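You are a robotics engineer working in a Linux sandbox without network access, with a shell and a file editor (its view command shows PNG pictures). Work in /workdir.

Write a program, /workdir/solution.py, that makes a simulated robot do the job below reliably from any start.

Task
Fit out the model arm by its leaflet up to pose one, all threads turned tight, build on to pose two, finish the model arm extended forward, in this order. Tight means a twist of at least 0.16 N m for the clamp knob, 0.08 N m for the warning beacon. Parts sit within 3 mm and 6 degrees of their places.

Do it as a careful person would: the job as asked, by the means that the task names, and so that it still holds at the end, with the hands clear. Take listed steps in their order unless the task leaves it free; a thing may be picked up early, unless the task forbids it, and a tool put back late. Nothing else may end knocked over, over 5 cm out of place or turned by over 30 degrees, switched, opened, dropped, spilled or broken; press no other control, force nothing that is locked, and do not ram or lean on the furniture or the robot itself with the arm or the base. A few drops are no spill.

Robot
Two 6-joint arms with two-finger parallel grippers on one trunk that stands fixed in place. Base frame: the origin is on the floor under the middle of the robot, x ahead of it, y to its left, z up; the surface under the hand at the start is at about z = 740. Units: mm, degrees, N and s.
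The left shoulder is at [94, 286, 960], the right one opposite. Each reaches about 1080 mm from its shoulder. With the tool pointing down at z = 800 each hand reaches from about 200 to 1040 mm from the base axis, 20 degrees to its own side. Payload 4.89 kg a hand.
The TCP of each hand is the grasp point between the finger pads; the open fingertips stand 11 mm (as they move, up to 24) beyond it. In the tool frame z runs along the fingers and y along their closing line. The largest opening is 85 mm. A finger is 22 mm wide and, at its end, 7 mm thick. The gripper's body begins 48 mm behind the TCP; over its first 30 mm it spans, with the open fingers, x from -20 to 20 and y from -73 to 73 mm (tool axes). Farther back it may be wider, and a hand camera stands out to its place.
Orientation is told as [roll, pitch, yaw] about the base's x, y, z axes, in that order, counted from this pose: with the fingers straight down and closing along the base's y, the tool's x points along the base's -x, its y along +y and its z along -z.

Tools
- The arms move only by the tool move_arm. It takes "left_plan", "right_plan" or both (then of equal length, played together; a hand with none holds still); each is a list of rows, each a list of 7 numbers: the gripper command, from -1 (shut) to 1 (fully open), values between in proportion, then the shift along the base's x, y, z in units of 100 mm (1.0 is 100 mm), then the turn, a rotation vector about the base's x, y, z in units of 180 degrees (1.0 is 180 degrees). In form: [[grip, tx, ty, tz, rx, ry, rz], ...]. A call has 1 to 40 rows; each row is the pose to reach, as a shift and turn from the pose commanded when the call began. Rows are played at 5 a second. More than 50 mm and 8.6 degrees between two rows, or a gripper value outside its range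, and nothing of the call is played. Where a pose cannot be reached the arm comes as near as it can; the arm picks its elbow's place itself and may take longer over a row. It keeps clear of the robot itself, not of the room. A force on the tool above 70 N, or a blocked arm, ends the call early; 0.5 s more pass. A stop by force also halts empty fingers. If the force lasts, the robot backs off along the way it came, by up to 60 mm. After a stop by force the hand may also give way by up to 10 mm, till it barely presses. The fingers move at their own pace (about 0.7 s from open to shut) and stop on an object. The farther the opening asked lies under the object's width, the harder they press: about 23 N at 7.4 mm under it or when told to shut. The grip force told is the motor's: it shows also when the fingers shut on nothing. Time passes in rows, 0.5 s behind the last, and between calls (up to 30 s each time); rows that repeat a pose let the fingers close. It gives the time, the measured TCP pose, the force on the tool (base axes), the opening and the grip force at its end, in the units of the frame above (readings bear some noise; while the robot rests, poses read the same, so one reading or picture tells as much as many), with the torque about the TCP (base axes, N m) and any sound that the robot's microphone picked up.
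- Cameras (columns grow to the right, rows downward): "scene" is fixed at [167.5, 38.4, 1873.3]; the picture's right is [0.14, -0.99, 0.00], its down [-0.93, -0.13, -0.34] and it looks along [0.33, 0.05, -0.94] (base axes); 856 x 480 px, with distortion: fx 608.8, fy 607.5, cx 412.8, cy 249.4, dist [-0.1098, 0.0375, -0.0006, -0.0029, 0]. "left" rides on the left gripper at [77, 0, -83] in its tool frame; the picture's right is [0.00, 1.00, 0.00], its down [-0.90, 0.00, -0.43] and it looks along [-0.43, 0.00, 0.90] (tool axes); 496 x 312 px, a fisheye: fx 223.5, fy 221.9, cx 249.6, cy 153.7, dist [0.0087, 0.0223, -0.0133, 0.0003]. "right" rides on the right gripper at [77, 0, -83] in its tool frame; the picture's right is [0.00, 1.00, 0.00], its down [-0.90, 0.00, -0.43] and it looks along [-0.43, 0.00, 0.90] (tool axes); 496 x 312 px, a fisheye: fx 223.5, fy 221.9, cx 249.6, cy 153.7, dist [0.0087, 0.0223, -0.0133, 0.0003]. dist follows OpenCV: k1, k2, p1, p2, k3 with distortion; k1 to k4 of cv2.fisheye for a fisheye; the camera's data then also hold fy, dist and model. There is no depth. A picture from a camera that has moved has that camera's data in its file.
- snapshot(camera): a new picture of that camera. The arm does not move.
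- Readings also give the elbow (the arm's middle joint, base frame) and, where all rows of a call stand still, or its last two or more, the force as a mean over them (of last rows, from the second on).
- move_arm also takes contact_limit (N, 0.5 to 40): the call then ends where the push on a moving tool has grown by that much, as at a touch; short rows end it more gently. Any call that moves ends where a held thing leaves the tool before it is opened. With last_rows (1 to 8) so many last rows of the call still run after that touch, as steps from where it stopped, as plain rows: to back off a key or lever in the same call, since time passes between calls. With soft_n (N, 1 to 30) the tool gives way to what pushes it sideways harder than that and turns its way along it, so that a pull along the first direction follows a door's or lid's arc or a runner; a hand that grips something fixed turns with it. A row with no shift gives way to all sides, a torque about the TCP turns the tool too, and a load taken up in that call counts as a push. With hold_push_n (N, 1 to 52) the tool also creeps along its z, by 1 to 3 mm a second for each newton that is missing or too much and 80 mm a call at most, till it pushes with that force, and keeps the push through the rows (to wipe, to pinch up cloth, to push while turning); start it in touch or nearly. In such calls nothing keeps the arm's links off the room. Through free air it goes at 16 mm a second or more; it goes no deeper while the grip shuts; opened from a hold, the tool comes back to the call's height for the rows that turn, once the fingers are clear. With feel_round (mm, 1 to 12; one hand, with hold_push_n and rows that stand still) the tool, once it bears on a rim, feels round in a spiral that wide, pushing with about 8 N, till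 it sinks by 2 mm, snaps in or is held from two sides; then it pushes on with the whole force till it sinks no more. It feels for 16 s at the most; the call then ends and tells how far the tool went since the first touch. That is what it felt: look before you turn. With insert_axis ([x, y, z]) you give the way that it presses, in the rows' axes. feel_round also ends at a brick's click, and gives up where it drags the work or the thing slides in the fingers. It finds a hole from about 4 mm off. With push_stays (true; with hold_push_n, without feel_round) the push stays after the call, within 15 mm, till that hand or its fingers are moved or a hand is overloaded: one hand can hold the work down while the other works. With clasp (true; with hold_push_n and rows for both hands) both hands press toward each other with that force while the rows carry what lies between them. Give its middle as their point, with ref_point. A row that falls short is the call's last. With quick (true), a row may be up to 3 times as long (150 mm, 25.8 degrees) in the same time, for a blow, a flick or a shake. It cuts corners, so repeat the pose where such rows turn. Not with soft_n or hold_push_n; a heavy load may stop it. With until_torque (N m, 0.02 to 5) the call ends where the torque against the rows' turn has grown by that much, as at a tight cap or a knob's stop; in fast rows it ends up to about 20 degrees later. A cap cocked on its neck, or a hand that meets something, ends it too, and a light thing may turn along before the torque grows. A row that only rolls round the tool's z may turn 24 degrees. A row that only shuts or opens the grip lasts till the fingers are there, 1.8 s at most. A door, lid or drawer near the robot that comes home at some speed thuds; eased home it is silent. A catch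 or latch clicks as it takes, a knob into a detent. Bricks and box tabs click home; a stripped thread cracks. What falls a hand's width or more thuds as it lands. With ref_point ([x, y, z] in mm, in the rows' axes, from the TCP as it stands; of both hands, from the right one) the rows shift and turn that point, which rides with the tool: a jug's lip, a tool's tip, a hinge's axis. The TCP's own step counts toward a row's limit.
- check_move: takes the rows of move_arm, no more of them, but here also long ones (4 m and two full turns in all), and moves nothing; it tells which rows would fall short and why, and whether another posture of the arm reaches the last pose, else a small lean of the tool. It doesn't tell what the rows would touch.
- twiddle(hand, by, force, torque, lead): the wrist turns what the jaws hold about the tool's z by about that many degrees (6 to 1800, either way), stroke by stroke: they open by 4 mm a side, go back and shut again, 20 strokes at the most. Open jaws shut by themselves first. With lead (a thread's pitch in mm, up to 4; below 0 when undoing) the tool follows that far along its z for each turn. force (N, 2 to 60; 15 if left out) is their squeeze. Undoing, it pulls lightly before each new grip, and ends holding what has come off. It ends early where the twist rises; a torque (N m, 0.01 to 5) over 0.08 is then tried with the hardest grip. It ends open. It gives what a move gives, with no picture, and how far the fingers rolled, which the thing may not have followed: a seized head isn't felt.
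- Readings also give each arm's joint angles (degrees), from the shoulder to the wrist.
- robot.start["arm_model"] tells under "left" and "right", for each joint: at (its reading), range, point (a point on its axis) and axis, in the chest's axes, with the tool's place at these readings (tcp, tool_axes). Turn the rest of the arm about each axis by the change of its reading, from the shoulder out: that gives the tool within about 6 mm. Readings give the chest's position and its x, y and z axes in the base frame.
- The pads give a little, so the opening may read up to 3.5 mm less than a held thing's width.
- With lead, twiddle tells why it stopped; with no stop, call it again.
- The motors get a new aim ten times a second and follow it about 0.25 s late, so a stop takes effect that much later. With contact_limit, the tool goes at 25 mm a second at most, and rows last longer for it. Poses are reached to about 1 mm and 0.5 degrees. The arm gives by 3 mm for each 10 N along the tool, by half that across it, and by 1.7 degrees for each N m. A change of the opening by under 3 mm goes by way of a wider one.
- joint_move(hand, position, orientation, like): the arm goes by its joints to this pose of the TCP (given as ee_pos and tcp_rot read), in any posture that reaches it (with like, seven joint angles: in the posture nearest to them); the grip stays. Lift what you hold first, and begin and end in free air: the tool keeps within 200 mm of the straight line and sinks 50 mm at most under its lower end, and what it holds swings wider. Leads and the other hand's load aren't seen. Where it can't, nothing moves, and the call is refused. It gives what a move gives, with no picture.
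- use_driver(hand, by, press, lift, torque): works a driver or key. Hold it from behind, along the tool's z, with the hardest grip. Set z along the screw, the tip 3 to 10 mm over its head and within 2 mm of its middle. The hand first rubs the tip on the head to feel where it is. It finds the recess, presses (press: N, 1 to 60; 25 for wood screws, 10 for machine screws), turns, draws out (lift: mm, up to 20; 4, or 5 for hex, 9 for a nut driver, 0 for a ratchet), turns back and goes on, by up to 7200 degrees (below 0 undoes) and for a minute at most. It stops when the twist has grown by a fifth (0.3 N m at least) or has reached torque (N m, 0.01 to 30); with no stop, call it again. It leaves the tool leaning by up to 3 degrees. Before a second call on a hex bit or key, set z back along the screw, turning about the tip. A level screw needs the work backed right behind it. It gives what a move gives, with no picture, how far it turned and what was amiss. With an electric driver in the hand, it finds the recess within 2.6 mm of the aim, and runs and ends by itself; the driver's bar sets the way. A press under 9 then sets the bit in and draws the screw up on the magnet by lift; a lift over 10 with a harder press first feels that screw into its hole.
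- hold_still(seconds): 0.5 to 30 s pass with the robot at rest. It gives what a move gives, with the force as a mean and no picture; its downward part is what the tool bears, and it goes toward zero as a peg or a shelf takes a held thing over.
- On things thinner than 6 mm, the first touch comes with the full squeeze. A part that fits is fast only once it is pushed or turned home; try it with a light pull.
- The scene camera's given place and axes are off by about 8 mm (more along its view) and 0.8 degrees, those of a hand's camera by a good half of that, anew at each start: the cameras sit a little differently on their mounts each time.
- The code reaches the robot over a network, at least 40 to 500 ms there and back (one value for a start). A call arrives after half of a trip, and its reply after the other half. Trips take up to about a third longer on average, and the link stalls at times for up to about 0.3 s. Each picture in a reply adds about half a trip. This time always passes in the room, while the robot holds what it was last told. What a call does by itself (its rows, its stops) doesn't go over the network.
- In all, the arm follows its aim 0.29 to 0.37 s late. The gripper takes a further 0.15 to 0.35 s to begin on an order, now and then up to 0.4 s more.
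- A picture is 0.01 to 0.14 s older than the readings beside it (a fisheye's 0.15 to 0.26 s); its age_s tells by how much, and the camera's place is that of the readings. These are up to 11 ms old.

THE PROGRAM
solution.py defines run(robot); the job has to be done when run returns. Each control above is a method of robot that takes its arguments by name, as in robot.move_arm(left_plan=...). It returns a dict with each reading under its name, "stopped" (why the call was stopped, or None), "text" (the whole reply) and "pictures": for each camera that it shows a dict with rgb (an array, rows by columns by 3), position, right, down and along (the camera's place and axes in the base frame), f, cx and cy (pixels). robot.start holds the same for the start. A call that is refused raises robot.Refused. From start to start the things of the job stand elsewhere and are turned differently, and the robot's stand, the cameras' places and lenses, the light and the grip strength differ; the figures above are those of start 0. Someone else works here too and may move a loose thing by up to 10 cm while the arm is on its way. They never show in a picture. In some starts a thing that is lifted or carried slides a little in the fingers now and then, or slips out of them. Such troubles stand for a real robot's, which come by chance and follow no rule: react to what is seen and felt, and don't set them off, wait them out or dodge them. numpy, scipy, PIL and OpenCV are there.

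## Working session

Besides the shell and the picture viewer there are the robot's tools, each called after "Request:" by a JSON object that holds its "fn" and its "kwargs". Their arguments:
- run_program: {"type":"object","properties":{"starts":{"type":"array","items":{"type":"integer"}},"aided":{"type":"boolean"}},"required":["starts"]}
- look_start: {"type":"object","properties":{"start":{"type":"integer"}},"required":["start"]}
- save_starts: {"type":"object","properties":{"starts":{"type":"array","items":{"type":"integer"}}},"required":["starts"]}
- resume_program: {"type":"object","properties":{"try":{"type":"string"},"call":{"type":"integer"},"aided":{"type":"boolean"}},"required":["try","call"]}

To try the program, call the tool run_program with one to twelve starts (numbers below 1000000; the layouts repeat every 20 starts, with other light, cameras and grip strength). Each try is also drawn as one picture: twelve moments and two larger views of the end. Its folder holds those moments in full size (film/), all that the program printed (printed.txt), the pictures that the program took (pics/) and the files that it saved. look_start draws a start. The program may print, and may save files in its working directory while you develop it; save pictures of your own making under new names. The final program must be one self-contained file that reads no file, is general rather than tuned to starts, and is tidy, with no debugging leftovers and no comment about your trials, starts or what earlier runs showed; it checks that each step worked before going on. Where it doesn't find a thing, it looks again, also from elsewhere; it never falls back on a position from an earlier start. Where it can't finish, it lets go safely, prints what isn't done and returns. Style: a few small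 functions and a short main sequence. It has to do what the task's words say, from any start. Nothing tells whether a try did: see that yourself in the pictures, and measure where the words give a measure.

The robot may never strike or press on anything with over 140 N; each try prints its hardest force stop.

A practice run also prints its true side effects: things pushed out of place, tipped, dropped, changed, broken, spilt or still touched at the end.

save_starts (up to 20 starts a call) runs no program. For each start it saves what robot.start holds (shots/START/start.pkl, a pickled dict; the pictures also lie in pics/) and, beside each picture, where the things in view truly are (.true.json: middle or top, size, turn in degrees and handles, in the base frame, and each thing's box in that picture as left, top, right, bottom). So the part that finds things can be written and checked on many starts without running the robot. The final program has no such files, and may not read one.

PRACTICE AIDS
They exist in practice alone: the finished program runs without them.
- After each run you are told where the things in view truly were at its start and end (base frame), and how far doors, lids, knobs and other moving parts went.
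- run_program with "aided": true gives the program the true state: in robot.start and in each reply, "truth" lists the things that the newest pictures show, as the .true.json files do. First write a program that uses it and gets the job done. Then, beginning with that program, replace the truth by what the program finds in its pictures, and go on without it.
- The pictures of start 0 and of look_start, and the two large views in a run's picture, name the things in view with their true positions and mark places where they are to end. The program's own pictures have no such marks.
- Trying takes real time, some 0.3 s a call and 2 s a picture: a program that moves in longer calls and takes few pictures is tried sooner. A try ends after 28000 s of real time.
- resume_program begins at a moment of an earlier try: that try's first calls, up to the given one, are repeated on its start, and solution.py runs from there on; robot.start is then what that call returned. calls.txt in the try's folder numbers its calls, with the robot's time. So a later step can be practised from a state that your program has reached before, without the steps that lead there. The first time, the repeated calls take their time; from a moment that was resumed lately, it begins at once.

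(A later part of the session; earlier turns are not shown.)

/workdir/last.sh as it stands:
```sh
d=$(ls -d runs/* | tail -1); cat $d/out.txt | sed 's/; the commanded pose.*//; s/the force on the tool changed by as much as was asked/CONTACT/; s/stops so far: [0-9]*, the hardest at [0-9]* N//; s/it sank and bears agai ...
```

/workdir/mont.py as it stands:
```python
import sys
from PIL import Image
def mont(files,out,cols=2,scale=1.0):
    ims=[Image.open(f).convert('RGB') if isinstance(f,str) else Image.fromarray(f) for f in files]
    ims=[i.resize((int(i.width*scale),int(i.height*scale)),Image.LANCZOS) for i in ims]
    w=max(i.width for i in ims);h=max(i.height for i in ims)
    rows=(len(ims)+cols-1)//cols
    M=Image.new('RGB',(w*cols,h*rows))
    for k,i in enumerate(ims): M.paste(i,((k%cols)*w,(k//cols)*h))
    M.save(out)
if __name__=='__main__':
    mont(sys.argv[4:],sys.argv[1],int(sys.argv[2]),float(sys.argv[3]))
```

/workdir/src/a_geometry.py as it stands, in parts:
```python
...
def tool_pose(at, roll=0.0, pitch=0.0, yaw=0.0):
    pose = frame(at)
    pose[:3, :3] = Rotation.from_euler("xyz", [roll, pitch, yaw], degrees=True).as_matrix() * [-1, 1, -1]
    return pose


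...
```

View /workdir/v/a.png

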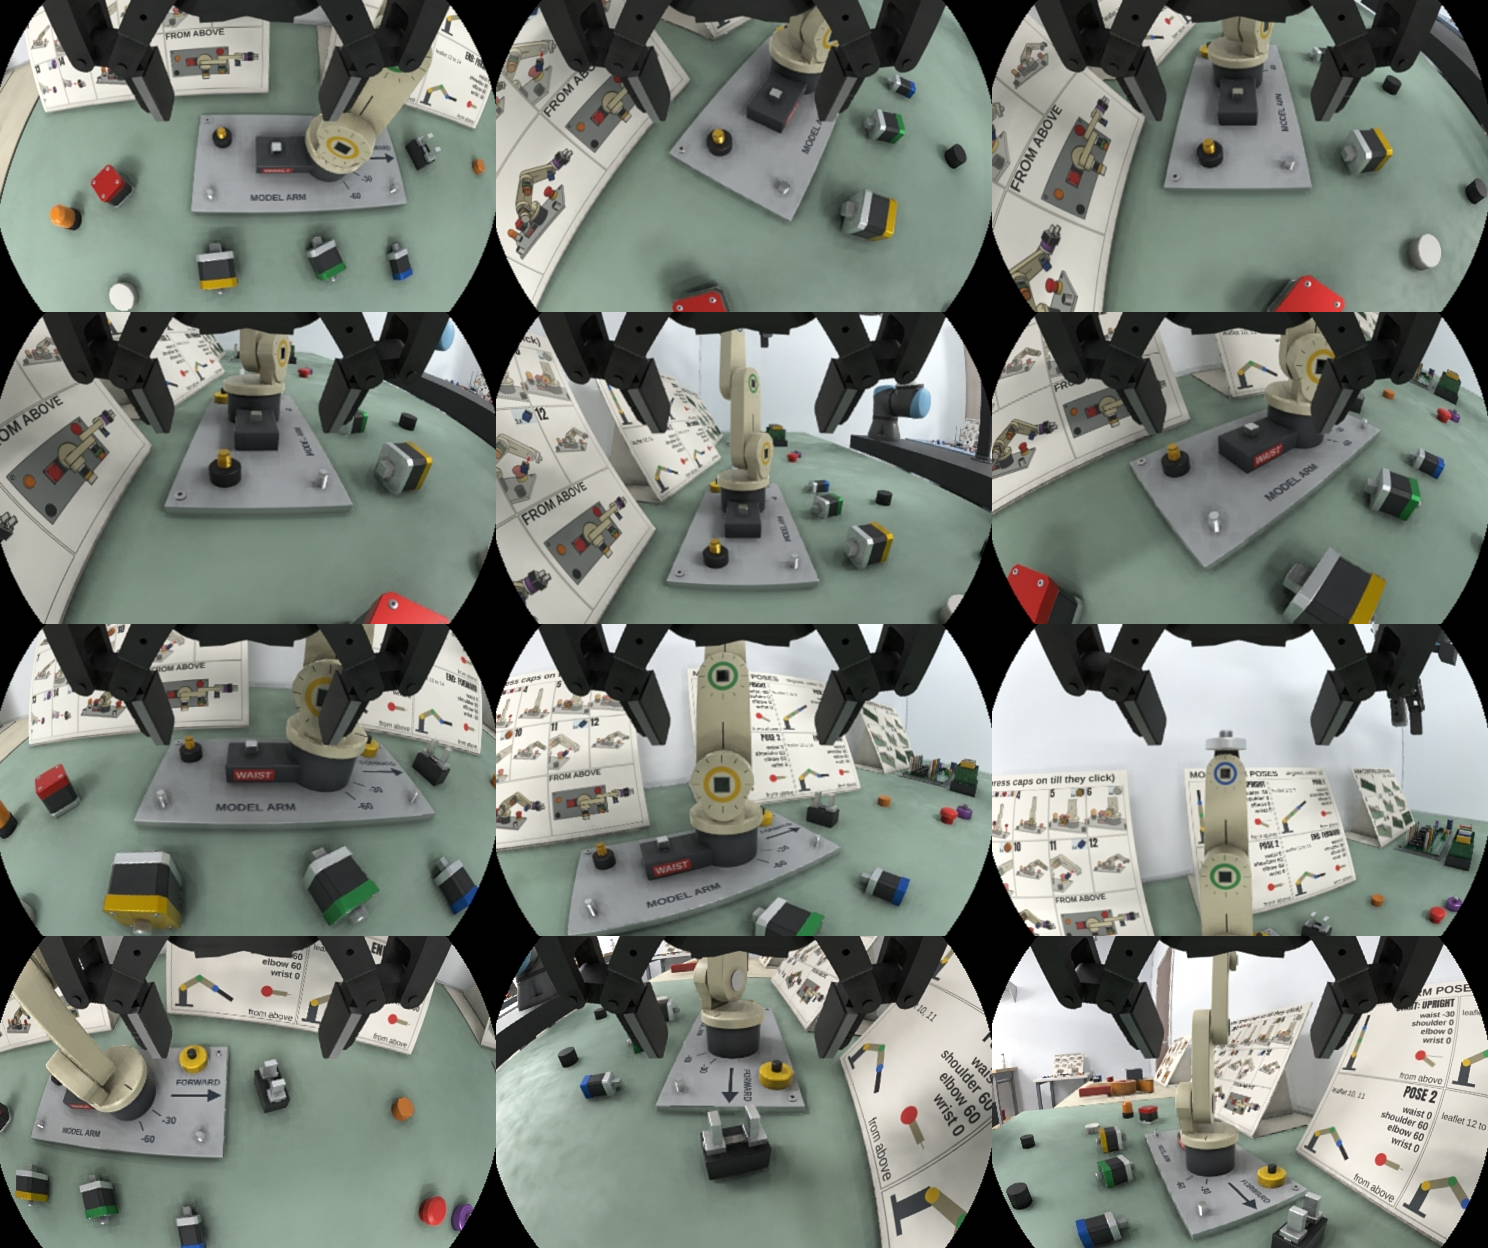

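View /workdir/v/b.png

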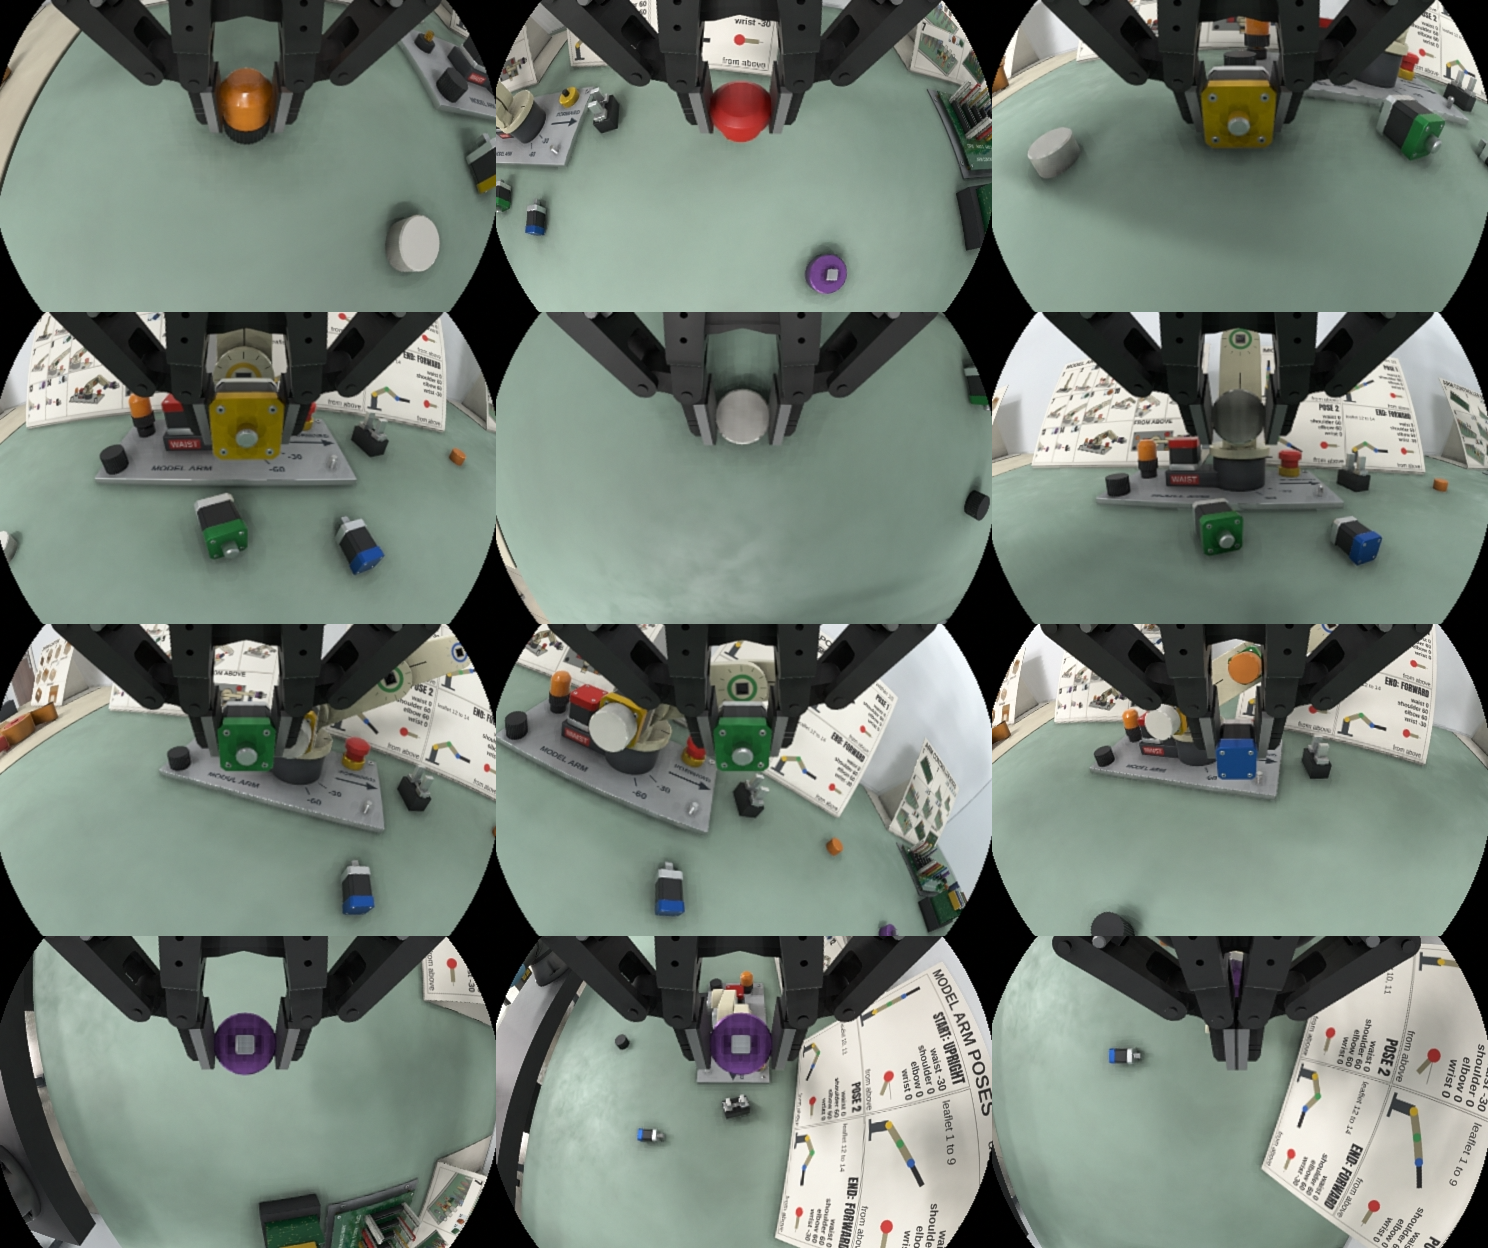

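```bash
cd /workdir; for r in 009 010 012; do echo == $r; cat runs/${r}_start0/out.txt | sed 's/; the commanded pose.*//; s/the force on the tool changed by as much as was asked/CONTACT/; s/stops so far: [0-9]*, the hardest at [0-9]* N//; s/it sank and bears again, or is held from two sides/SANK/; s/the [a-z]* tool went since the first touch/went/; s/stopped in row \([0-9]*\) ([a-z]* hand)/row\1/; s/  */ /g' | grep -v ' grip \[' | cut -c1-230; done; grep -h 'commanded' runs/010_start0/out.txt | head -2 | cut -c150-700
```

```text
== 009
 truth warning beacon [581.0, 459.0, 862.0] -156.0 0 None
334.3 over [694.2 258.3 805.3] [ 0.3 -0.1 -0.1] F [ 0.6 0.7 -0.4] T [0. 0. 0.] gap 29.2 23.0
335.3 over [694.2 258.3 805.3] [ 0.3 -0.1 -0.1] F [ 0.2 0. -0.2] T [-0.01 0.04 0.01] gap 29.2 22.8
337.1 touch [693.6 258. 795.5] [ 0.3 -0.2 -0.1] F [-0.3 -0.7 0.2] T [-0.03 0. -0.03] gap 29.2 22.9 row6: CONTACT
 truth warning beacon [695.0, 258.0, 785.0] -156.0 0 None
343.5 feel [693.4 257.8 795. ] [ 0.7 -0.4 0.1] F [1. 1.1 0.9] T [ 0. -0.03 0.05] gap 29.2 23.0 went: [-0.1, -0.2, -0.5] row5: SANK
 truth warning beacon [695.0, 258.0, 785.0] -157.0 0 None
351.9 twiddle [693.6 257.6 794.3] [ 0. 0.6 -120. ] F [ 0. -0.5 0.3] T [ 0.01 -0.02 -0.03] gap 43.7 0.1 fingers rolled: 120.0 strokes: 2
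 truth warning beacon [695.0, 258.0, 785.0] 82.0 0 None
364.2 twiddle [694.6 257.2 794.9] [ 0.1 -0.1 -119.8] F [ 0.7 0.9 -0.4] T [0.01 0.02 0.01] gap 42.4 0.0 fingers rolled: 120.0 strokes: 2
376.2 twiddle [694.6 257.1 794.6] [ 0. -0.2 -120.2] F [-0.2 -0.5 -0.2] T [ 0.03 0.04 -0.02] gap 43.9 0.1 fingers rolled: 120.0 strokes: 2
388.3 twiddle [694.7 257.4 794.6] [ -0.1 0. -119.9] F [-0.6 -0.5 0.2] T [-0.01 -0.04 0. ] gap 44.0 0.0 fingers rolled: 120.0 strokes: 2
400.2 twiddle [694.8 257.3 794.8] [ 0. -0.1 -120.2] F [-0.2 0.2 -0.4] T [ 0. -0.01 0. ] gap 44.0 0.0 fingers rolled: 120.0 strokes: 2
 truth warning beacon [695.0, 258.0, 785.0] 54.0 0 None
412.6 twiddle [694.6 257.3 794.8] [ -0.1 -0.3 -119.9] F [ 0.4 -0.3 0. ] T [-0.03 0.04 -0.01] gap 42.4 0.1 fingers rolled: 120.0 strokes: 2
424.6 twiddle [694.6 257.3 794.6] [ 0. 0.1 -120. ] F [ 0.1 -0.4 -1. ] T [0.02 0.06 0. ] gap 44.1 0.0 fingers rolled: 120.0 strokes: 2
436.7 twiddle [695. 257.8 794.9] [ 0.1 -0.1 -120. ] F [ 0.9 0.6 -0.9] T [ 0. -0.02 0.02] gap 44.2 0.0 fingers rolled: 120.0 strokes: 2
448.7 twiddle [695. 257.8 794.9] [ 0.1 -0.1 -119.9] F [0.8 0.4 0.4] T [ 0.05 0.01 -0.02] gap 44.0 0.0 fingers rolled: 120.0 strokes: 2
 truth warning beacon [695.0, 258.0, 784.0] 23.0 0 None
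460.8 twiddle [695.1 257.9 794.9] [ 0.2 -0.1 -120.2] F [-0.4 0. 0.1] T [-0.01 -0.03 0. ] gap 42.2 0.1 fingers rolled: 120.0 strokes: 2
473.0 twiddle [695.1 257.9 794.9] [ 0. -0.1 -119.8] F [-0.3 0.7 -0.2] T [ 0. -0.03 0. ] gap 42.5 0.1 fingers rolled: 120.0 strokes: 2
484.9 twiddle [695. 257.9 794.9] [ 0. 0.1 -120.1] F [-0.5 0.3 -0.6] T [ 0.03 0.01 -0.01] gap 42.6 0.1 fingers rolled: 120.0 strokes: 2
497.1 twiddle [695.1 257.9 794.9] [ 0. 0.1 -120.2] F [ 0.6 -0.3 -0.1] T [-0.01 0.02 0.01] gap 44.1 0.1 fingers rolled: 120.0 strokes: 2
 truth warning beacon [695.0, 258.0, 784.0] 5.0 0 None
509.6 twiddle [695. 257.9 794.9] [ 0.1 0.1 -119.9] F [ 0.6 -0.5 0.4] T [0.01 0.01 0. ] gap 43.8 0.0 fingers rolled: 120.0 strokes: 2
521.9 twiddle [695. 258. 794.9] [ 0.3 0.1 -120.2] F [ 0.1 -0.4 -0.5] T [-0.01 0.01 0.03] gap 42.3 0.1 fingers rolled: 120.0 strokes: 2
534.2 twiddle [695.1 258.1 794.9] [ 0.1 -0.3 -119.9] F [-0.7 0.1 0.7] T [-0.01 0.01 0. ] gap 44.1 0.0 fingers rolled: 120.0 strokes: 2
546.2 twiddle [695.1 258. 794.9] [ 0.1 0. -119.7] F [0.7 0.4 0.1] T [ 0.02 -0.01 -0.02] gap 44.1 0.1 fingers rolled: 120.0 strokes: 2
 truth warning beacon [695.0, 258.0, 784.0] -34.0 0 None
558.3 twiddle [695.1 258. 794.9] [ 0.1 0. -119.9] F [-0.4 -0.6 0.3] T [-0.01 0.01 -0.02] gap 42.7 0.0 fingers rolled: 120.0 strokes: 2
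570.2 twiddle [694.9 257.7 795.1] [ 0.1 -0.2 -120.5] F [-1.1 1. -0.1] T [0. 0. 0.02] gap 43.9 0.1 fingers rolled: 120.0 strokes: 2
582.5 twiddle [694.9 257.5 795.1] [ -0.2 0.1 -119.9] F [0.5 0.2 0. ] T [0. 0.01 0. ] gap 43.8 0.1 fingers rolled: 120.0 strokes: 2
594.8 twiddle [694.8 257.5 795.1] [ 0.3 0.2 -119.6] F [ 0. -0.3 -0.5] T [0. 0.02 0. ] gap 44.0 0.0 fingers rolled: 120.0 strokes: 2
 truth warning beacon [695.0, 258.0, 784.0] -67.0 0 None
607.1 twiddle [694.9 257.6 795.3] [ 0. -0.1 -120.1] F [ 0.4 0.4 -1.4] T [-0.02 -0.04 -0.03] gap 42.7 0.1 fingers rolled: 120.0 strokes: 2
619.2 twiddle [694.9 257.6 795.4] [ -0.1 0.3 -120. ] F [-0.2 0.2 0.3] T [0. 0. 0.04] gap 42.8 0.0 fingers rolled: 120.0 strokes: 2
631.2 twiddle [695. 257.7 795.4] [ -0.1 0. -119.9] F [ 0.9 -0.2 0.1] T [ 0.01 0. -0.01] gap 44.1 0.1 fingers rolled: 120.0 strokes: 2
643.4 twiddle [694.8 258.3 795.4] [ 0. 0.2 -120.1] F [0. 0.4 0.5] T [ 0.01 -0.01 0.01] gap 44.0 0.1 fingers rolled: 120.0 strokes: 2
 truth warning beacon [695.0, 258.0, 784.0] -94.0 0 None
 truth warning beacon [695.0, 258.0, 784.0] 19.0 0 None
649.0 [692.5 258.6 818.3] [-1.3 0.3 0.3] F [ 3.7 0.4 -2.5] T [-0.12 -0.03 0.03] gap 26.5 23.4 row3: the force on the tool passed its limit at 70 N (the readings are from after the stop)
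650.2 [664.4 272.7 836.4] [-2. 0.4 0.2] F [-0.1 0.5 -0.3] T [-0.08 0.04 -0.02] gap 0.0 18.7 row3: the held thing left the tool
 truth stop button [594.0, -201.0, 853.0] 171.0 0 None
662.6 over [713.1 58.2 799.6] [-0.2 -0.1 0. ] F [ 0. -0.3 -0.9] T [ 0.04 -0.01 -0.02] gap 33.2 22.6 
663.5 over [713.3 58. 799.8] [-0.2 -0.1 0. ] F [ 0.1 -0.4 0.3] T [-0.01 -0.03 -0.01] gap 33.2 23.0 
665.0 touch [714.3 58.2 794.3] [-0.2 0. 0. ] F [-1.5 -0.1 -0.2] T [-0.01 0. 0. ] gap 33.2 22.8 row4: CONTACT
 truth stop button [714.0, 58.0, 780.0] 171.0 0 None
668.2 feel [713.3 58.2 786.2] [-0.3 -0.1 -0.1] F [-0.2 0.2 1.7] T [ 0.03 0.03 -0.04] gap 33.2 23.0 went: [-1.0, -0.2, -7.8] heard: snap row5: SANK
 truth stop button [713.0, 58.0, 772.0] 171.0 0 None
 truth stop button [713.0, 58.0, 772.0] 171.0 0 None
 truth yellow motor [542.0, 258.0, 858.0] -82.0 90 None
685.3 over [598.6 130.8 839.4] [ -0.1 -25. 0.2] F [ 0.1 -0.8 -2.6] T [0.03 0.01 0.01] gap 34.7 22.4 
686.3 over [598.5 130.9 838.6] [ -0.1 -24.9 0.2] F [ 0.6 0.3 -1.1] T [ 0. -0.02 0. ] gap 34.7 23.0 
688.5 touch [614.3 130.6 838.2] [ -0.2 -24.8 -0.3] F [ 2.9 -3.2 -1.9] T [ 0.03 0.14 -0.19] gap 34.7 23.2 heard: snap row7: CONTACT
 truth yellow motor [620.0, 131.0, 830.0] -91.0 90 None
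697.0 feel [615.1 130.1 838.4] [ -0.2 -23.5 0.5] F [-0.6 0.2 -0.6] T [ 0.01 0.06 -0.02] gap 35.1 22.9 went: [0.8, -0.7, 0.2] row5: SANK
 truth yellow motor [620.0, 130.0, 830.0] -90.0 90 None
 truth yellow motor [620.0, 130.0, 830.0] -90.0 90 None
 truth model arm turret [657.0, 130.0, 808.0] None None 30.0
== 010
770.6 twiddle [695. 258.2 790.5] [ -0.4 0.4 -79.8] F [-0.1 0.8 -0.5] T [ 0.01 -0.02 0.01] gap 43.8 0.2 fingers rolled: 814.0 strokes: 7 stopped: the twist at the wrist rose to the torque asked for
 truth warning beacon [695.0, 258.0, 781.0] -153.0 0 None
 truth white encoder [498.0, 365.0, 848.0] -73.0 0 None
789.2 over [560.3 129.8 835.6] [ -0.4 -50.1 0.5] F [ 0.3 -0.4 -0.5] T [-0.01 0.01 0. ] gap 31.6 22.4 
790.2 over [560.3 129.7 836.8] [ -0.4 -50.1 0.5] F [ 0.9 -0.4 0.9] T [-0.02 -0.03 -0.03] gap 31.6 22.9 
792.0 touch [569.2 129.9 835.8] [ -0.4 -50. 0.5] F [ 0.1 1.1 -2. ] T [-0.01 -0.02 0.04] gap 31.6 22.3 row6: CONTACT
 truth white encoder [587.0, 130.0, 830.0] -90.0 90 None
795.6 feel [575.6 129.9 835.6] [ -0.6 -49.6 0.5] F [-2.3 -0.8 -2.2] T [-0.06 0. 0.03] gap 31.6 22.6 went: [0.8, -0.1, -0.3] heard: snap row5: SANK
 truth white encoder [594.0, 130.0, 830.0] -90.0 90 None
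 truth white encoder [594.0, 130.0, 830.0] -90.0 90 None
 truth model arm turret [657.0, 130.0, 808.0] None None 30.0
801.3 at [654.3 130.6 906.5] [ 0.2 -54.7 -0.2] F [-0.4 0.4 1.1] T [ 0.02 0.01 -0.01] gap 75.9 0.0 
805.1 turn [654.3 106.9 902.9] [ 31.5 -50.3 -25.1] F [0.9 6.3 2.9] T [-0.42 0.31 -0.12] gap 46.4 22.8 
806.5 turn [654.5 83.1 890.7] [ 55.3 -39. -42. ] F [1. 6.2 4.3] T [-0.4 0.09 0.16] gap 46.4 22.4 
807.8 turn [654.6 65.1 871.6] [ 71.4 -24.5 -50.7] F [1.3 5.1 3.7] T [-0.37 -0.08 0.26] gap 46.4 22.2 
 truth model arm shoulder [665.0, 96.0, 852.0] None None 56.9
 truth model arm elbow [685.0, 23.0, 899.0] None None 0.0
 truth model arm turret [657.0, 130.0, 808.0] None None 29.8
 truth model arm wrist [691.0, -31.0, 935.0] None None 0.0
 truth model arm elbow [685.0, 23.0, 899.0] None None 0.0
 truth model arm shoulder [665.0, 96.0, 852.0] None None 57.1
 truth model arm wrist [691.0, -32.0, 934.0] None None 0.0
 truth model arm turret [657.0, 130.0, 808.0] None None 29.8
 truth green motor [549.0, 147.0, 850.0] -68.0 90 None
826.0 over [620. 57.5 884. ] [-32.5 -21.3 13. ] F [-0.2 0.7 -0.8] T [ 0. -0.01 -0.04] gap 28.1 22.6 
827.0 over [618.8 57.2 883.5] [-32.5 -21.3 13. ] F [-0.6 1.4 -1.3] T [0.01 0.04 0. ] gap 28.1 22.4 
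828.4 touch [622.6 57.7 882.8] [-32.5 -21.4 13. ] F [-1.7 -0.4 0.1] T [ 0. 0.01 -0.02] gap 28.1 22.7 row4: CONTACT
 truth green motor [629.0, 51.0, 872.0] -90.0 90 None
846.0 feel [622.6 57.4 883.5] [-31.5 -21.3 12.5] F [-7.1 0. -1.5] T [0.01 0.08 0.02] gap 28.1 22.4 went: [0.0, -0.1, 0.2] 
 truth green motor [629.0, 52.0, 873.0] -90.0 90 None
 truth green motor [687.0, -32.0, 754.0] 67.0 90 None
 truth model arm elbow [685.0, 23.0, 898.0] None None 0.3
 truth model arm shoulder [665.0, 96.0, 852.0] None None 57.3
 truth model arm wrist [691.0, -32.0, 933.0] None None 0.2
 truth model arm turret [657.0, 130.0, 808.0] None None 30.0
 truth orange encoder [653.0, -193.0, 847.0] -68.0 0 None
865.1 over [580.1 52. 883.1] [ -0.3 -49.9 0. ] F [1. 0.4 0.2] T [-0.05 0.02 0.01] gap 25.9 22.3 
866.0 over [579.9 51.9 882.9] [ -0.3 -49.9 0. ] F [-0.3 0.4 -0.2] T [0.01 0.03 0.01] gap 25.9 22.7 
868.2 touch [599.6 51.7 881.5] [ -0.3 -49.9 0. ] F [-0.1 0.6 0.1] T [0.01 0. 0.02] gap 25.9 22.6 
 truth orange encoder [619.0, 52.0, 874.0] -90.0 90 None
888.2 feel [629. 51.2 881.4] [ 1.4 -49.8 -1.1] F [-6.7 2.7 -1.7] T [ 0.02 0.13 -0.02] gap 25.6 22.8 went: [0.8, -0.3, 0.3] 
 truth orange encoder [647.0, 52.0, 874.0] -90.0 90 None
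 truth orange encoder [676.0, 47.0, 755.0] -139.0 180 None
 truth model arm elbow [685.0, 23.0, 898.0] None None 0.5
 truth model arm shoulder [665.0, 96.0, 852.0] None None 57.5
 truth model arm wrist [691.0, -33.0, 932.0] None None 0.3
 truth model arm turret [657.0, 130.0, 808.0] None None 30.0
== 012
875.8 at [642.5 -2.6 922.8] [ 29.7 69.3 -134.9] F [-6.1 1.1 -0.7] T [-0.01 -0.07 -0.18] gap 62.1 0.4 row4: the force on the tool passed its limit at 70 N (the readings are from after the stop)
879.0 turn [643.4 -6. 919.8] [ 26.3 71.2 -137.1] F [ 0.1 -0.1 0.2] T [ 0.04 -0.01 0. ] gap 0.0 18.2 right hand out of reach, approached as far as the arm can: row 2 (row 2: joint 6 at its end (1 is at the shoulder); short by 4.0 m
880.0 turn [643.5 -7.3 918.7] [ 27.1 71.6 -135.9] F [ 1. -0.1 0.2] T [0.03 0. 0.01] gap 0.0 18.1 right hand out of reach, approached as far as the arm can: row 1 (row 1: joint 6 at its end (1 is at the shoulder); short by 3.0 mm a
880.9 turn [643.9 -8.5 917.6] [ 25.9 71.9 -137.1] F [-0.3 0.1 0.4] T [0.01 0.02 0.01] gap 0.0 17.4 right hand out of reach, approached as far as the arm can: row 1 (row 1: joint 6 at its end (1 is at the shoulder); short by 3.0 mm
881.9 turn [644.1 -9.4 917.4] [ 26.7 72.3 -136.2] F [-0.2 -0.4 0.4] T [ 0.01 -0.02 -0.02] gap 0.0 17.5 right hand out of reach, approached as far as the arm can: row 1 (row 1: joint 6 at its end (1 is at the shoulder); short by 3.
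882.9 turn [644.8 -10.6 915.7] [ 26.2 73.1 -136.2] F [0.1 0.3 0.2] T [ 0. -0.06 -0.03] gap 0.0 18.1 right hand out of reach, approached as far as the arm can: row 1 (row 1: joint 6 at its end (1 is at the shoulder); short by 3.0 m
883.9 turn [645.1 -11.6 915.7] [ 26.2 73. -136.2] F [ 0.7 -0.2 -0.1] T [-0.03 0.02 -0.01] gap 0.0 17.7 right hand out of reach, approached as far as the arm can: row 1 (row 1: joint 6 at its end (1 is at the shoulder); short by 3.
 truth model arm wrist [691.0, -32.0, 933.0] None None 0.9
 truth model arm elbow [685.0, 23.0, 899.0] None None 0.5
 truth model arm shoulder [665.0, 96.0, 852.0] None None 57.1
 truth model arm turret [657.0, 130.0, 808.0] None None 30.0
 truth model arm wrist [684.0, -33.0, 933.0] None None 0.9
 truth model arm elbow [681.0, 22.0, 899.0] None None 0.5
 truth model arm shoulder [664.0, 96.0, 852.0] None None 57.2
 truth model arm turret [657.0, 131.0, 808.0] None None 27.6
{'wrist': 0.9, 'elbow': 0.5, 'shoulder': 57.2, 'turret': 27.6}
 truth blue motor [534.0, 47.0, 850.0] -78.0 90 None
906.9 over [640.8 -8.4 939. ] [-35.1 -21.1 13.9] F [ 0.2 -0.3 -1.6] T [-0.01 -0.01 0. ] gap 20.1 23.1 
907.8 over [641.3 -8.2 939.5] [-35.1 -21. 13.9] F [-2.1 1. -1.4] T [ 0.03 0.04 -0.02] gap 20.1 22.8 
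909.9 touch [654.6 -7.4 940.1] [-35. -20.9 13.8] F [-0.5 1. 0. ] T [ 0.03 -0.03 -0.01] gap 20.1 22.9 row7: CONTACT
 truth blue motor [662.0, -17.0, 924.0] -90.0 90 None
916.8 feel [655.5 -7. 939.2] [-36.5 -20.9 14.1] F [-1.8 0.6 -1.9] T [ 0. -0.05 -0.03] gap 20.1 22.5 went: [0.9, 0.5, -0.9] heard: snap row5: SANK
 truth blue motor [663.0, -17.0, 924.0] -91.0 90 None
 truth blue motor [534.0, -81.0, 750.0] -88.0 90 None
 truth model arm wrist [676.0, -32.0, 935.0] None None 3.4
 truth model arm elbow [675.0, 23.0, 900.0] None None -0.9
 truth model arm shoulder [662.0, 96.0, 852.0] None None 57.1
 truth model arm turret [657.0, 131.0, 808.0] None None 24.5
925.6 at [685.6 -48.2 949.3] [ -0.4 -30. 90.2] F [ 0.3 0. -0.8] T [ 0. 0.01 -0.03] gap 56.1 0.0 
928.6 turn [685.1 -40.3 955.9] [ 0.1 -13. 89.9] F [-1.6 1.8 -5.9] T [ 0.04 0.2 -0.11] gap 36.1 22.9 
930.0 turn [685. -30.4 960.5] [ 0. 3.8 90. ] F [ 0.4 3.5 -7.6] T [0.13 0.24 0.01] gap 36.1 22.5 
 truth model arm wrist [691.0, -29.0, 937.0] None None -20.1
 truth model arm elbow [685.0, 22.0, 897.0] None None -1.9
 truth model arm shoulder [665.0, 95.0, 851.0] None None 58.9
 truth model arm turret [657.0, 130.0, 808.0] None None 30.0
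 truth model arm wrist [691.0, -29.0, 937.0] None None -20.1
 truth model arm elbow [685.0, 22.0, 897.0] None None -2.0
 truth model arm shoulder [665.0, 95.0, 851.0] None None 58.9
 truth model arm turret [657.0, 130.0, 808.0] None None 30.0
{'wrist': -20.1, 'elbow': -2.0, 'shoulder': 58.9, 'turret': 30.0}
 truth force sensor [498.0, -278.0, 852.0] 81.0 0 None
952.5 over [686.3 -54.4 983.2] [-0.2 3.2 90.2] F [ 0. 0.7 -0.6] T [0.01 0.01 0. ] gap 35.9 22.8 
953.5 over [684.3 -55. 984.1] [-0.2 3.1 90.2] F [ 0.4 -1.5 -0.2] T [ 0.03 -0.02 -0.01] gap 35.9 22.9 
955.4 touch [684.1 -47.3 973.3] [-0.2 3.1 90.1] F [ 0.2 2. -0.5] T [-0.01 -0.01 -0.03] gap 35.9 23.1 heard: snap row7: CONTACT
 truth force sensor [684.0, -44.0, 956.0] 90.0 37 None
973.0 feel [684. -41.1 957.3] [ 0.7 3. 89. ] F [ 1.6 -2. 4.2] T [ 0.03 -0.02 -0.05] gap 35.9 22.7 went: [-0.1, 6.2, -15.7] 
 truth force sensor [684.0, -39.0, 943.0] 90.0 13 None
 truth model arm wrist [690.0, -34.0, 919.0] None None -52.0
 truth model arm elbow [684.0, 14.0, 882.0] None None -1.3
 truth model arm shoulder [665.0, 93.0, 846.0] None None 66.3
 truth force sensor [684.0, -39.0, 943.0] 90.0 13 None
{'wrist': -52.1, 'elbow': -1.3, 'shoulder': 66.4, 'turret': 29.6}
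983.9 [653.4 -41.6 908.5] [-4.3 37.6 93.7] F [ 1. -3.3 4.4] T [ 0.05 -0.11 -0.13] gap 60.4 2.7 heard: pop row14: the force on the tool passed its limit at 75 N (the readings are from after the stop)
985.4 [655.1 -44.3 905.5] [-7.1 37.4 91.8] F [-5. -6.5 5.2] T [ 0.1 -0.14 -0.14] gap 60.0 0.0 heard: snap row3: the force on the tool passed its limit at 80 N (the readings are from after the stop)
986.7 [664.7 -52.7 893.9] [-9.1 37.8 89.6] F [-8.9 -8.6 6.1] T [ 0.26 -0.07 0. ] gap 72.8 0.1 row3: the force on the tool passed its limit at 80 N (the readings are from after the stop)
990.2 [665.7 -53.2 922. ] [-8.3 38.1 90. ] F [ 1.6 0.1 -1.5] T [-0.08 0.06 -0.09] gap 0.0 17.9 row3: the held thing left the tool
 truth model hand [676.0, -28.0, 763.0] -165.0 0 None
994.5 over [684.4 -43.6 991.2] [-0.4 27.1 89.9] F [-0.2 -0.5 -0.7] T [-0.01 -0.02 0.03] gap 0.0 18.3 
995.5 over [685.9 -43.3 993.4] [-0.5 27. 89.9] F [-1.2 0.9 -0.2] T [ 0. 0. -0.03] gap 0.0 18.0 
997.7 touch [686.2 -38.3 973.7] [-0.5 27. 90. ] F [ 1.9 -0.4 -0.3] T [ 0.02 -0.01 0.02] gap 0.0 18.9 
 truth model hand [676.0, -28.0, 763.0] -165.0 0 None
1011.9 feel [689.3 -20.7 896.1] [ 0.9 26.5 90.5] F [-0.3 0. -0.4] T [-0.01 -0.01 -0.04] gap 0.0 18.3 went: [2.8, 4.9, -19.0] 
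 truth model hand [676.0, -28.0, 763.0] -165.0 0 None
 truth model arm wrist [661.0, -27.0, 882.0] None None -100.0
 truth model arm elbow [661.0, 6.0, 847.0] None None -26.8
 truth model arm shoulder [657.0, 91.0, 830.0] None None 90.0
 truth model arm turret [657.0, 132.0, 808.0] None None 18.9
 truth model hand [676.0, -28.0, 763.0] -165.0 0 None
ed in row 6 (left hand): the force on the tool changed by as much as was asked; the commanded pose now lies on the row's line, as far along as the tool got
0.8, -0.1, -0.3] heard: snap stops so far: 1, the hardest at 70 N stopped in row 5 (left hand): it sank and bears again, or is held from two sides; the commanded pose is now the measured one
```

```bash
cd /workdir; python3 -c "
import pickle,numpy as np
from mont import mont
ims=[]
for s in range(20):
    d=pickle.load(open(f'shots/{s}/start.pkl','rb'))
    ims.append(d['pictures']['left' if s%2 else 'right']['rgb'][::-1,::-1].copy())
mont(ims,'v/a.png',5,0.7)
print({k:v for k,v in d['pictures']['left'].items() if k!='rgb'})
"
```

```text
{'position': array([ 550.6,  214.1, 1086. ]), 'right': array([ 1.1e-03,  1.0e+00, -7.0e-04]), 'down': array([ 9.029e-01, -6.000e-04,  4.298e-01]), 'along': array([ 0.4298, -0.0011, -0.9029]), 'f': 223.5, 'cx': 249.6, 'cy': 153.7, 'fy': 221.9, 'dist': array([ 0.0087,  0.0223, -0.0133,  0.0003]), 'model': 'fisheye', 'age_s': 0.185}
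```

View /workdir/v/a.png

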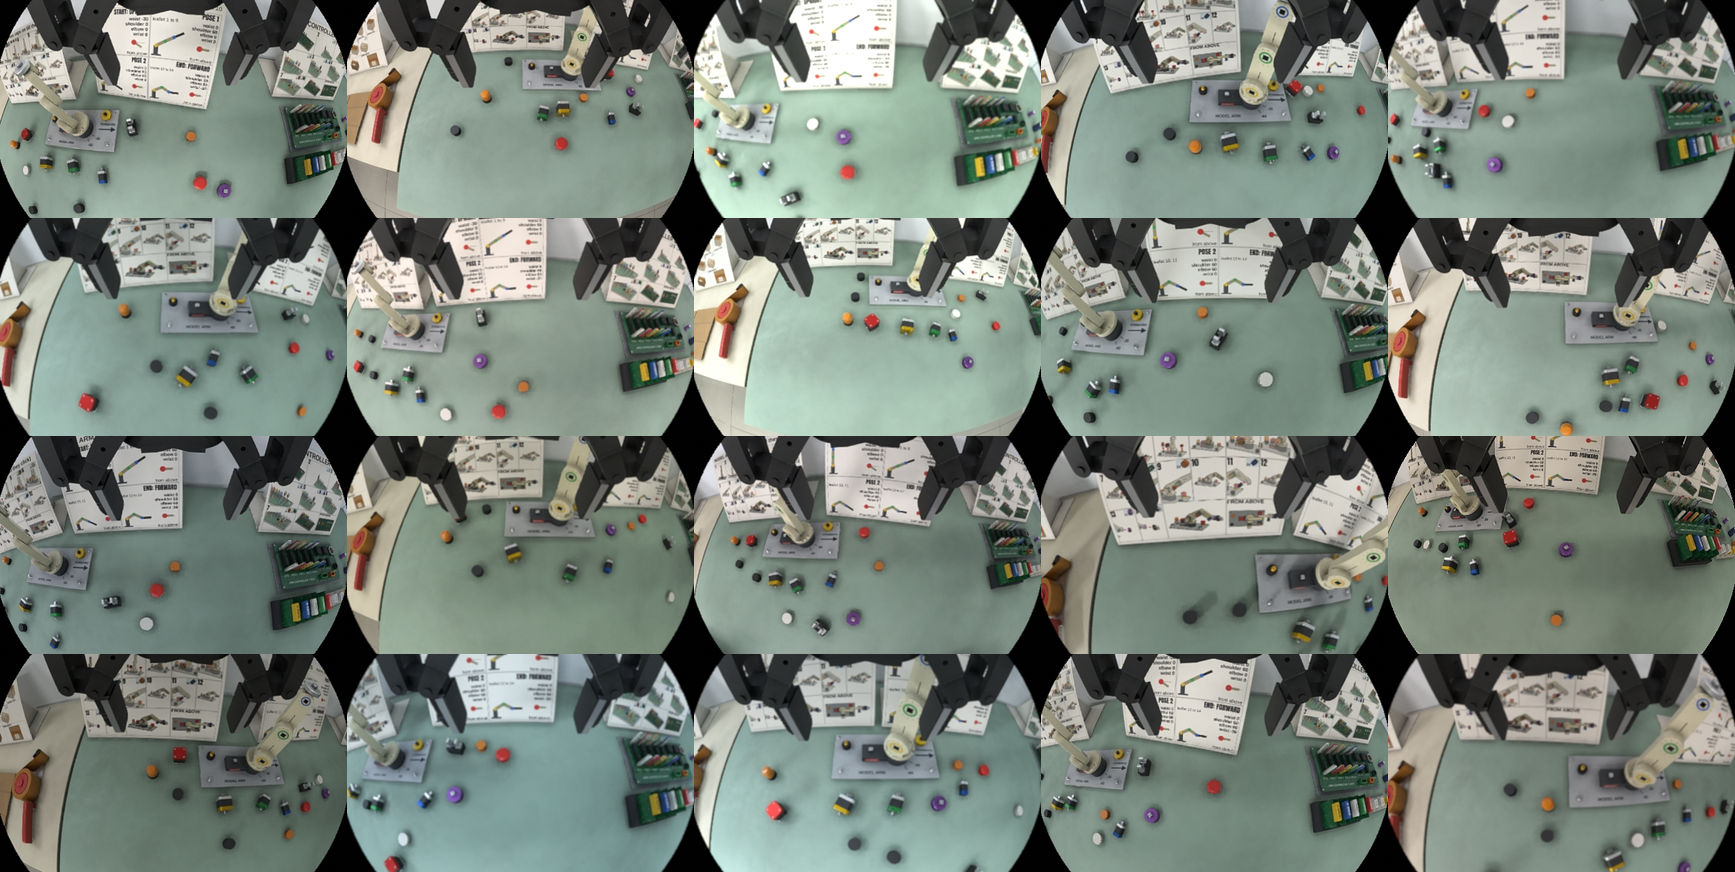

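```bash
cd /workdir; cat > build.sh <<'E'
#!/bin/sh
# final file
python3 - <<'P'
import glob
open('final.py','w').write('\n\n'.join(open(f).read().strip('\n')+'\n' for f in sorted(glob.glob('src/*.py'))))
P
E
chmod +x build.sh; ./build.sh; python3 -c "
from final import *
import pickle
np.set_printoptions(precision=2,suppress=True,linewidth=170)
for s in range(20):
    d=pickle.load(open(f'shots/{s}/start.pkl','rb')); o=[]
    for h in ('left','right'):
        p=d['pictures'][h]; T=np.eye(4); T[:3]=np.c_[p['right'],p['down'],p['along'],p['position']]
        M=np.linalg.inv(tool_pose(d[h+'_ee_pos'],*d[h+'_tcp_rot']))@T
        o+=[M[:3,3],M[:3,2].round(2),p['f'],p['rgb'].shape[1]]
    print(s,*o,d['chest position'], np.array(d['chest axes'])[0], d['left_tcp_rot'])
"
```

```text
0 [ 76.    0.  -83.8] [-0.43 -0.    0.9 ] 223.5 496 [ 77.4  -0.1 -82.2] [-0.43  0.    0.9 ] 223.5 496 [-0.2, 0.0, 959.9] [1. 0. 0.] [0.0, 0.0, 0.0]
1 [ 77.6   0.6 -83.5] [-0.43 -0.    0.9 ] 223.5 496 [ 76.5  -0.3 -82.5] [-0.43 -0.    0.9 ] 223.5 496 [-0.1, 0.1, 960.0] [1. 0. 0.] [0.0, 0.0, 0.0]
2 [ 78.2  -0.3 -83.9] [-0.43 -0.    0.9 ] 223.5 496 [ 76.4   0.2 -81.9] [-0.43 -0.    0.9 ] 223.5 496 [-0.0, 0.1, 959.8] [1. 0. 0.] [0.0, 0.0, 0.0]
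3 [ 78.4  -0.4 -84. ] [-0.43  0.    0.9 ] 223.5 496 [ 76.4  -0.1 -82. ] [-0.43  0.    0.9 ] 223.5 496 [0.0, 0.0, 960.0] [1. 0. 0.] [0.0, 0.0, 0.0]
4 [ 77.8  -0.3 -83.5] [-0.43  0.    0.9 ] 223.5 496 [ 76.7   0.  -82.4] [-0.43  0.    0.9 ] 223.5 496 [-0.2, 0.1, 960.0] [1. 0. 0.] [0.0, 0.0, 0.0]
5 [ 77.3  -1.3 -83.2] [-0.43 -0.    0.9 ] 223.5 496 [ 76.7   0.3 -82.1] [-0.43  0.    0.9 ] 223.5 496 [-0.1, -0.0, 959.9] [1. 0. 0.] [0.0, 0.0, 0.0]
6 [ 75.8   0.3 -83.8] [-0.43 -0.    0.9 ] 223.5 496 [ 77.4  -0.1 -82.1] [-0.43 -0.    0.9 ] 223.5 496 [-0.2, 0.1, 960.0] [1. 0. 0.] [0.0, 0.0, 0.0]
7 [ 77.9   0.3 -83.7] [-0.43  0.    0.9 ] 223.5 496 [ 76.8   0.  -81.9] [-0.43  0.    0.9 ] 223.5 496 [0.1, 0.1, 959.8] [1. 0. 0.] [0.0, 0.0, 0.0]
8 [ 78.1   -0.76 -84.  ] [-0.43  0.    0.9 ] 223.5 496 [ 76.2  -0.2 -82. ] [-0.43  0.    0.9 ] 223.5 496 [-0.0, -0.1, 959.9] [1. 0. 0.] [0.0, 0.0, 0.1]
9 [ 76.2  -1.  -83.9] [-0.43 -0.    0.9 ] 223.5 496 [ 77.    0.4 -82.2] [-0.43  0.    0.9 ] 223.5 496 [-0.0, 0.0, 960.0] [1. 0. 0.] [0.0, 0.0, 0.0]
10 [ 77.    1.4 -83.5] [-0.43 -0.    0.9 ] 223.5 496 [ 77.1  -0.3 -82.6] [-0.43  0.    0.9 ] 223.5 496 [-0.1, 0.2, 960.1] [1. 0. 0.] [0.0, 0.0, 0.0]
11 [ 76.7  -1.1 -83.6] [-0.43  0.    0.9 ] 223.5 496 [ 76.8   0.1 -82.4] [-0.43  0.    0.9 ] 223.5 496 [0.1, -0.1, 959.9] [1. 0. 0.] [0.0, 0.0, 0.0]
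12 [ 77.6  -0.9 -83.8] [-0.43  0.    0.9 ] 223.5 496 [ 76.4   0.1 -82.1] [-0.43  0.    0.9 ] 223.5 496 [-0.2, 0.0, 960.0] [1. 0. 0.] [0.0, 0.0, 0.0]
13 [ 77.    1.2 -83.9] [-0.43  0.    0.9 ] 223.5 496 [ 77.1  -0.6 -82.1] [-0.43  0.    0.9 ] 223.5 496 [0.0, 0.1, 959.8] [1. 0. 0.] [0.0, 0.0, 0.0]
14 [ 76.2   0.7 -83.6] [-0.43  0.    0.9 ] 223.5 496 [ 77.3   0.  -82.3] [-0.43  0.    0.9 ] 223.5 496 [-0.0, -0.0, 960.1] [1. 0. 0.] [0.0, 0.0, 0.0]
15 [ 75.4   0.2 -83.7] [-0.43  0.    0.9 ] 223.5 496 [ 77.6   0.  -81.7] [-0.43  0.    0.9 ] 223.5 496 [-0.1, 0.1, 959.9] [1. 0. 0.] [0.0, 0.0, 0.0]
16 [ 75.5  -0.2 -83.7] [-0.43 -0.    0.9 ] 223.5 496 [ 77.6   0.1 -82.3] [-0.43 -0.    0.9 ] 223.5 496 [0.1, 0.0, 960.0] [1. 0. 0.] [0.0, 0.0, 0.0]
17 [ 77.4   1.  -83.8] [-0.43 -0.    0.9 ] 223.5 496 [ 76.8  -0.3 -82.3] [-0.43 -0.    0.9 ] 223.5 496 [-0.1, 0.0, 960.0] [1. 0. 0.] [0.0, 0.0, 0.0]
18 [ 77.8  -0.6 -83.7] [-0.43  0.    0.9 ] 223.5 496 [ 76.46  -0.21 -82.13] [-0.43 -0.    0.9 ] 223.5 496 [-0.1, -0.1, 960.2] [1. 0. 0.] [0.0, 0.0, 0.0]
19 [ 76.   -0.2 -83.7] [-0.43 -0.    0.9 ] 223.5 496 [ 77.3   0.1 -82. ] [-0.43 -0.    0.9 ] 223.5 496 [-0.0, 0.0, 959.9] [1. 0. 0.] [0.0, 0.0, 0.0]
```

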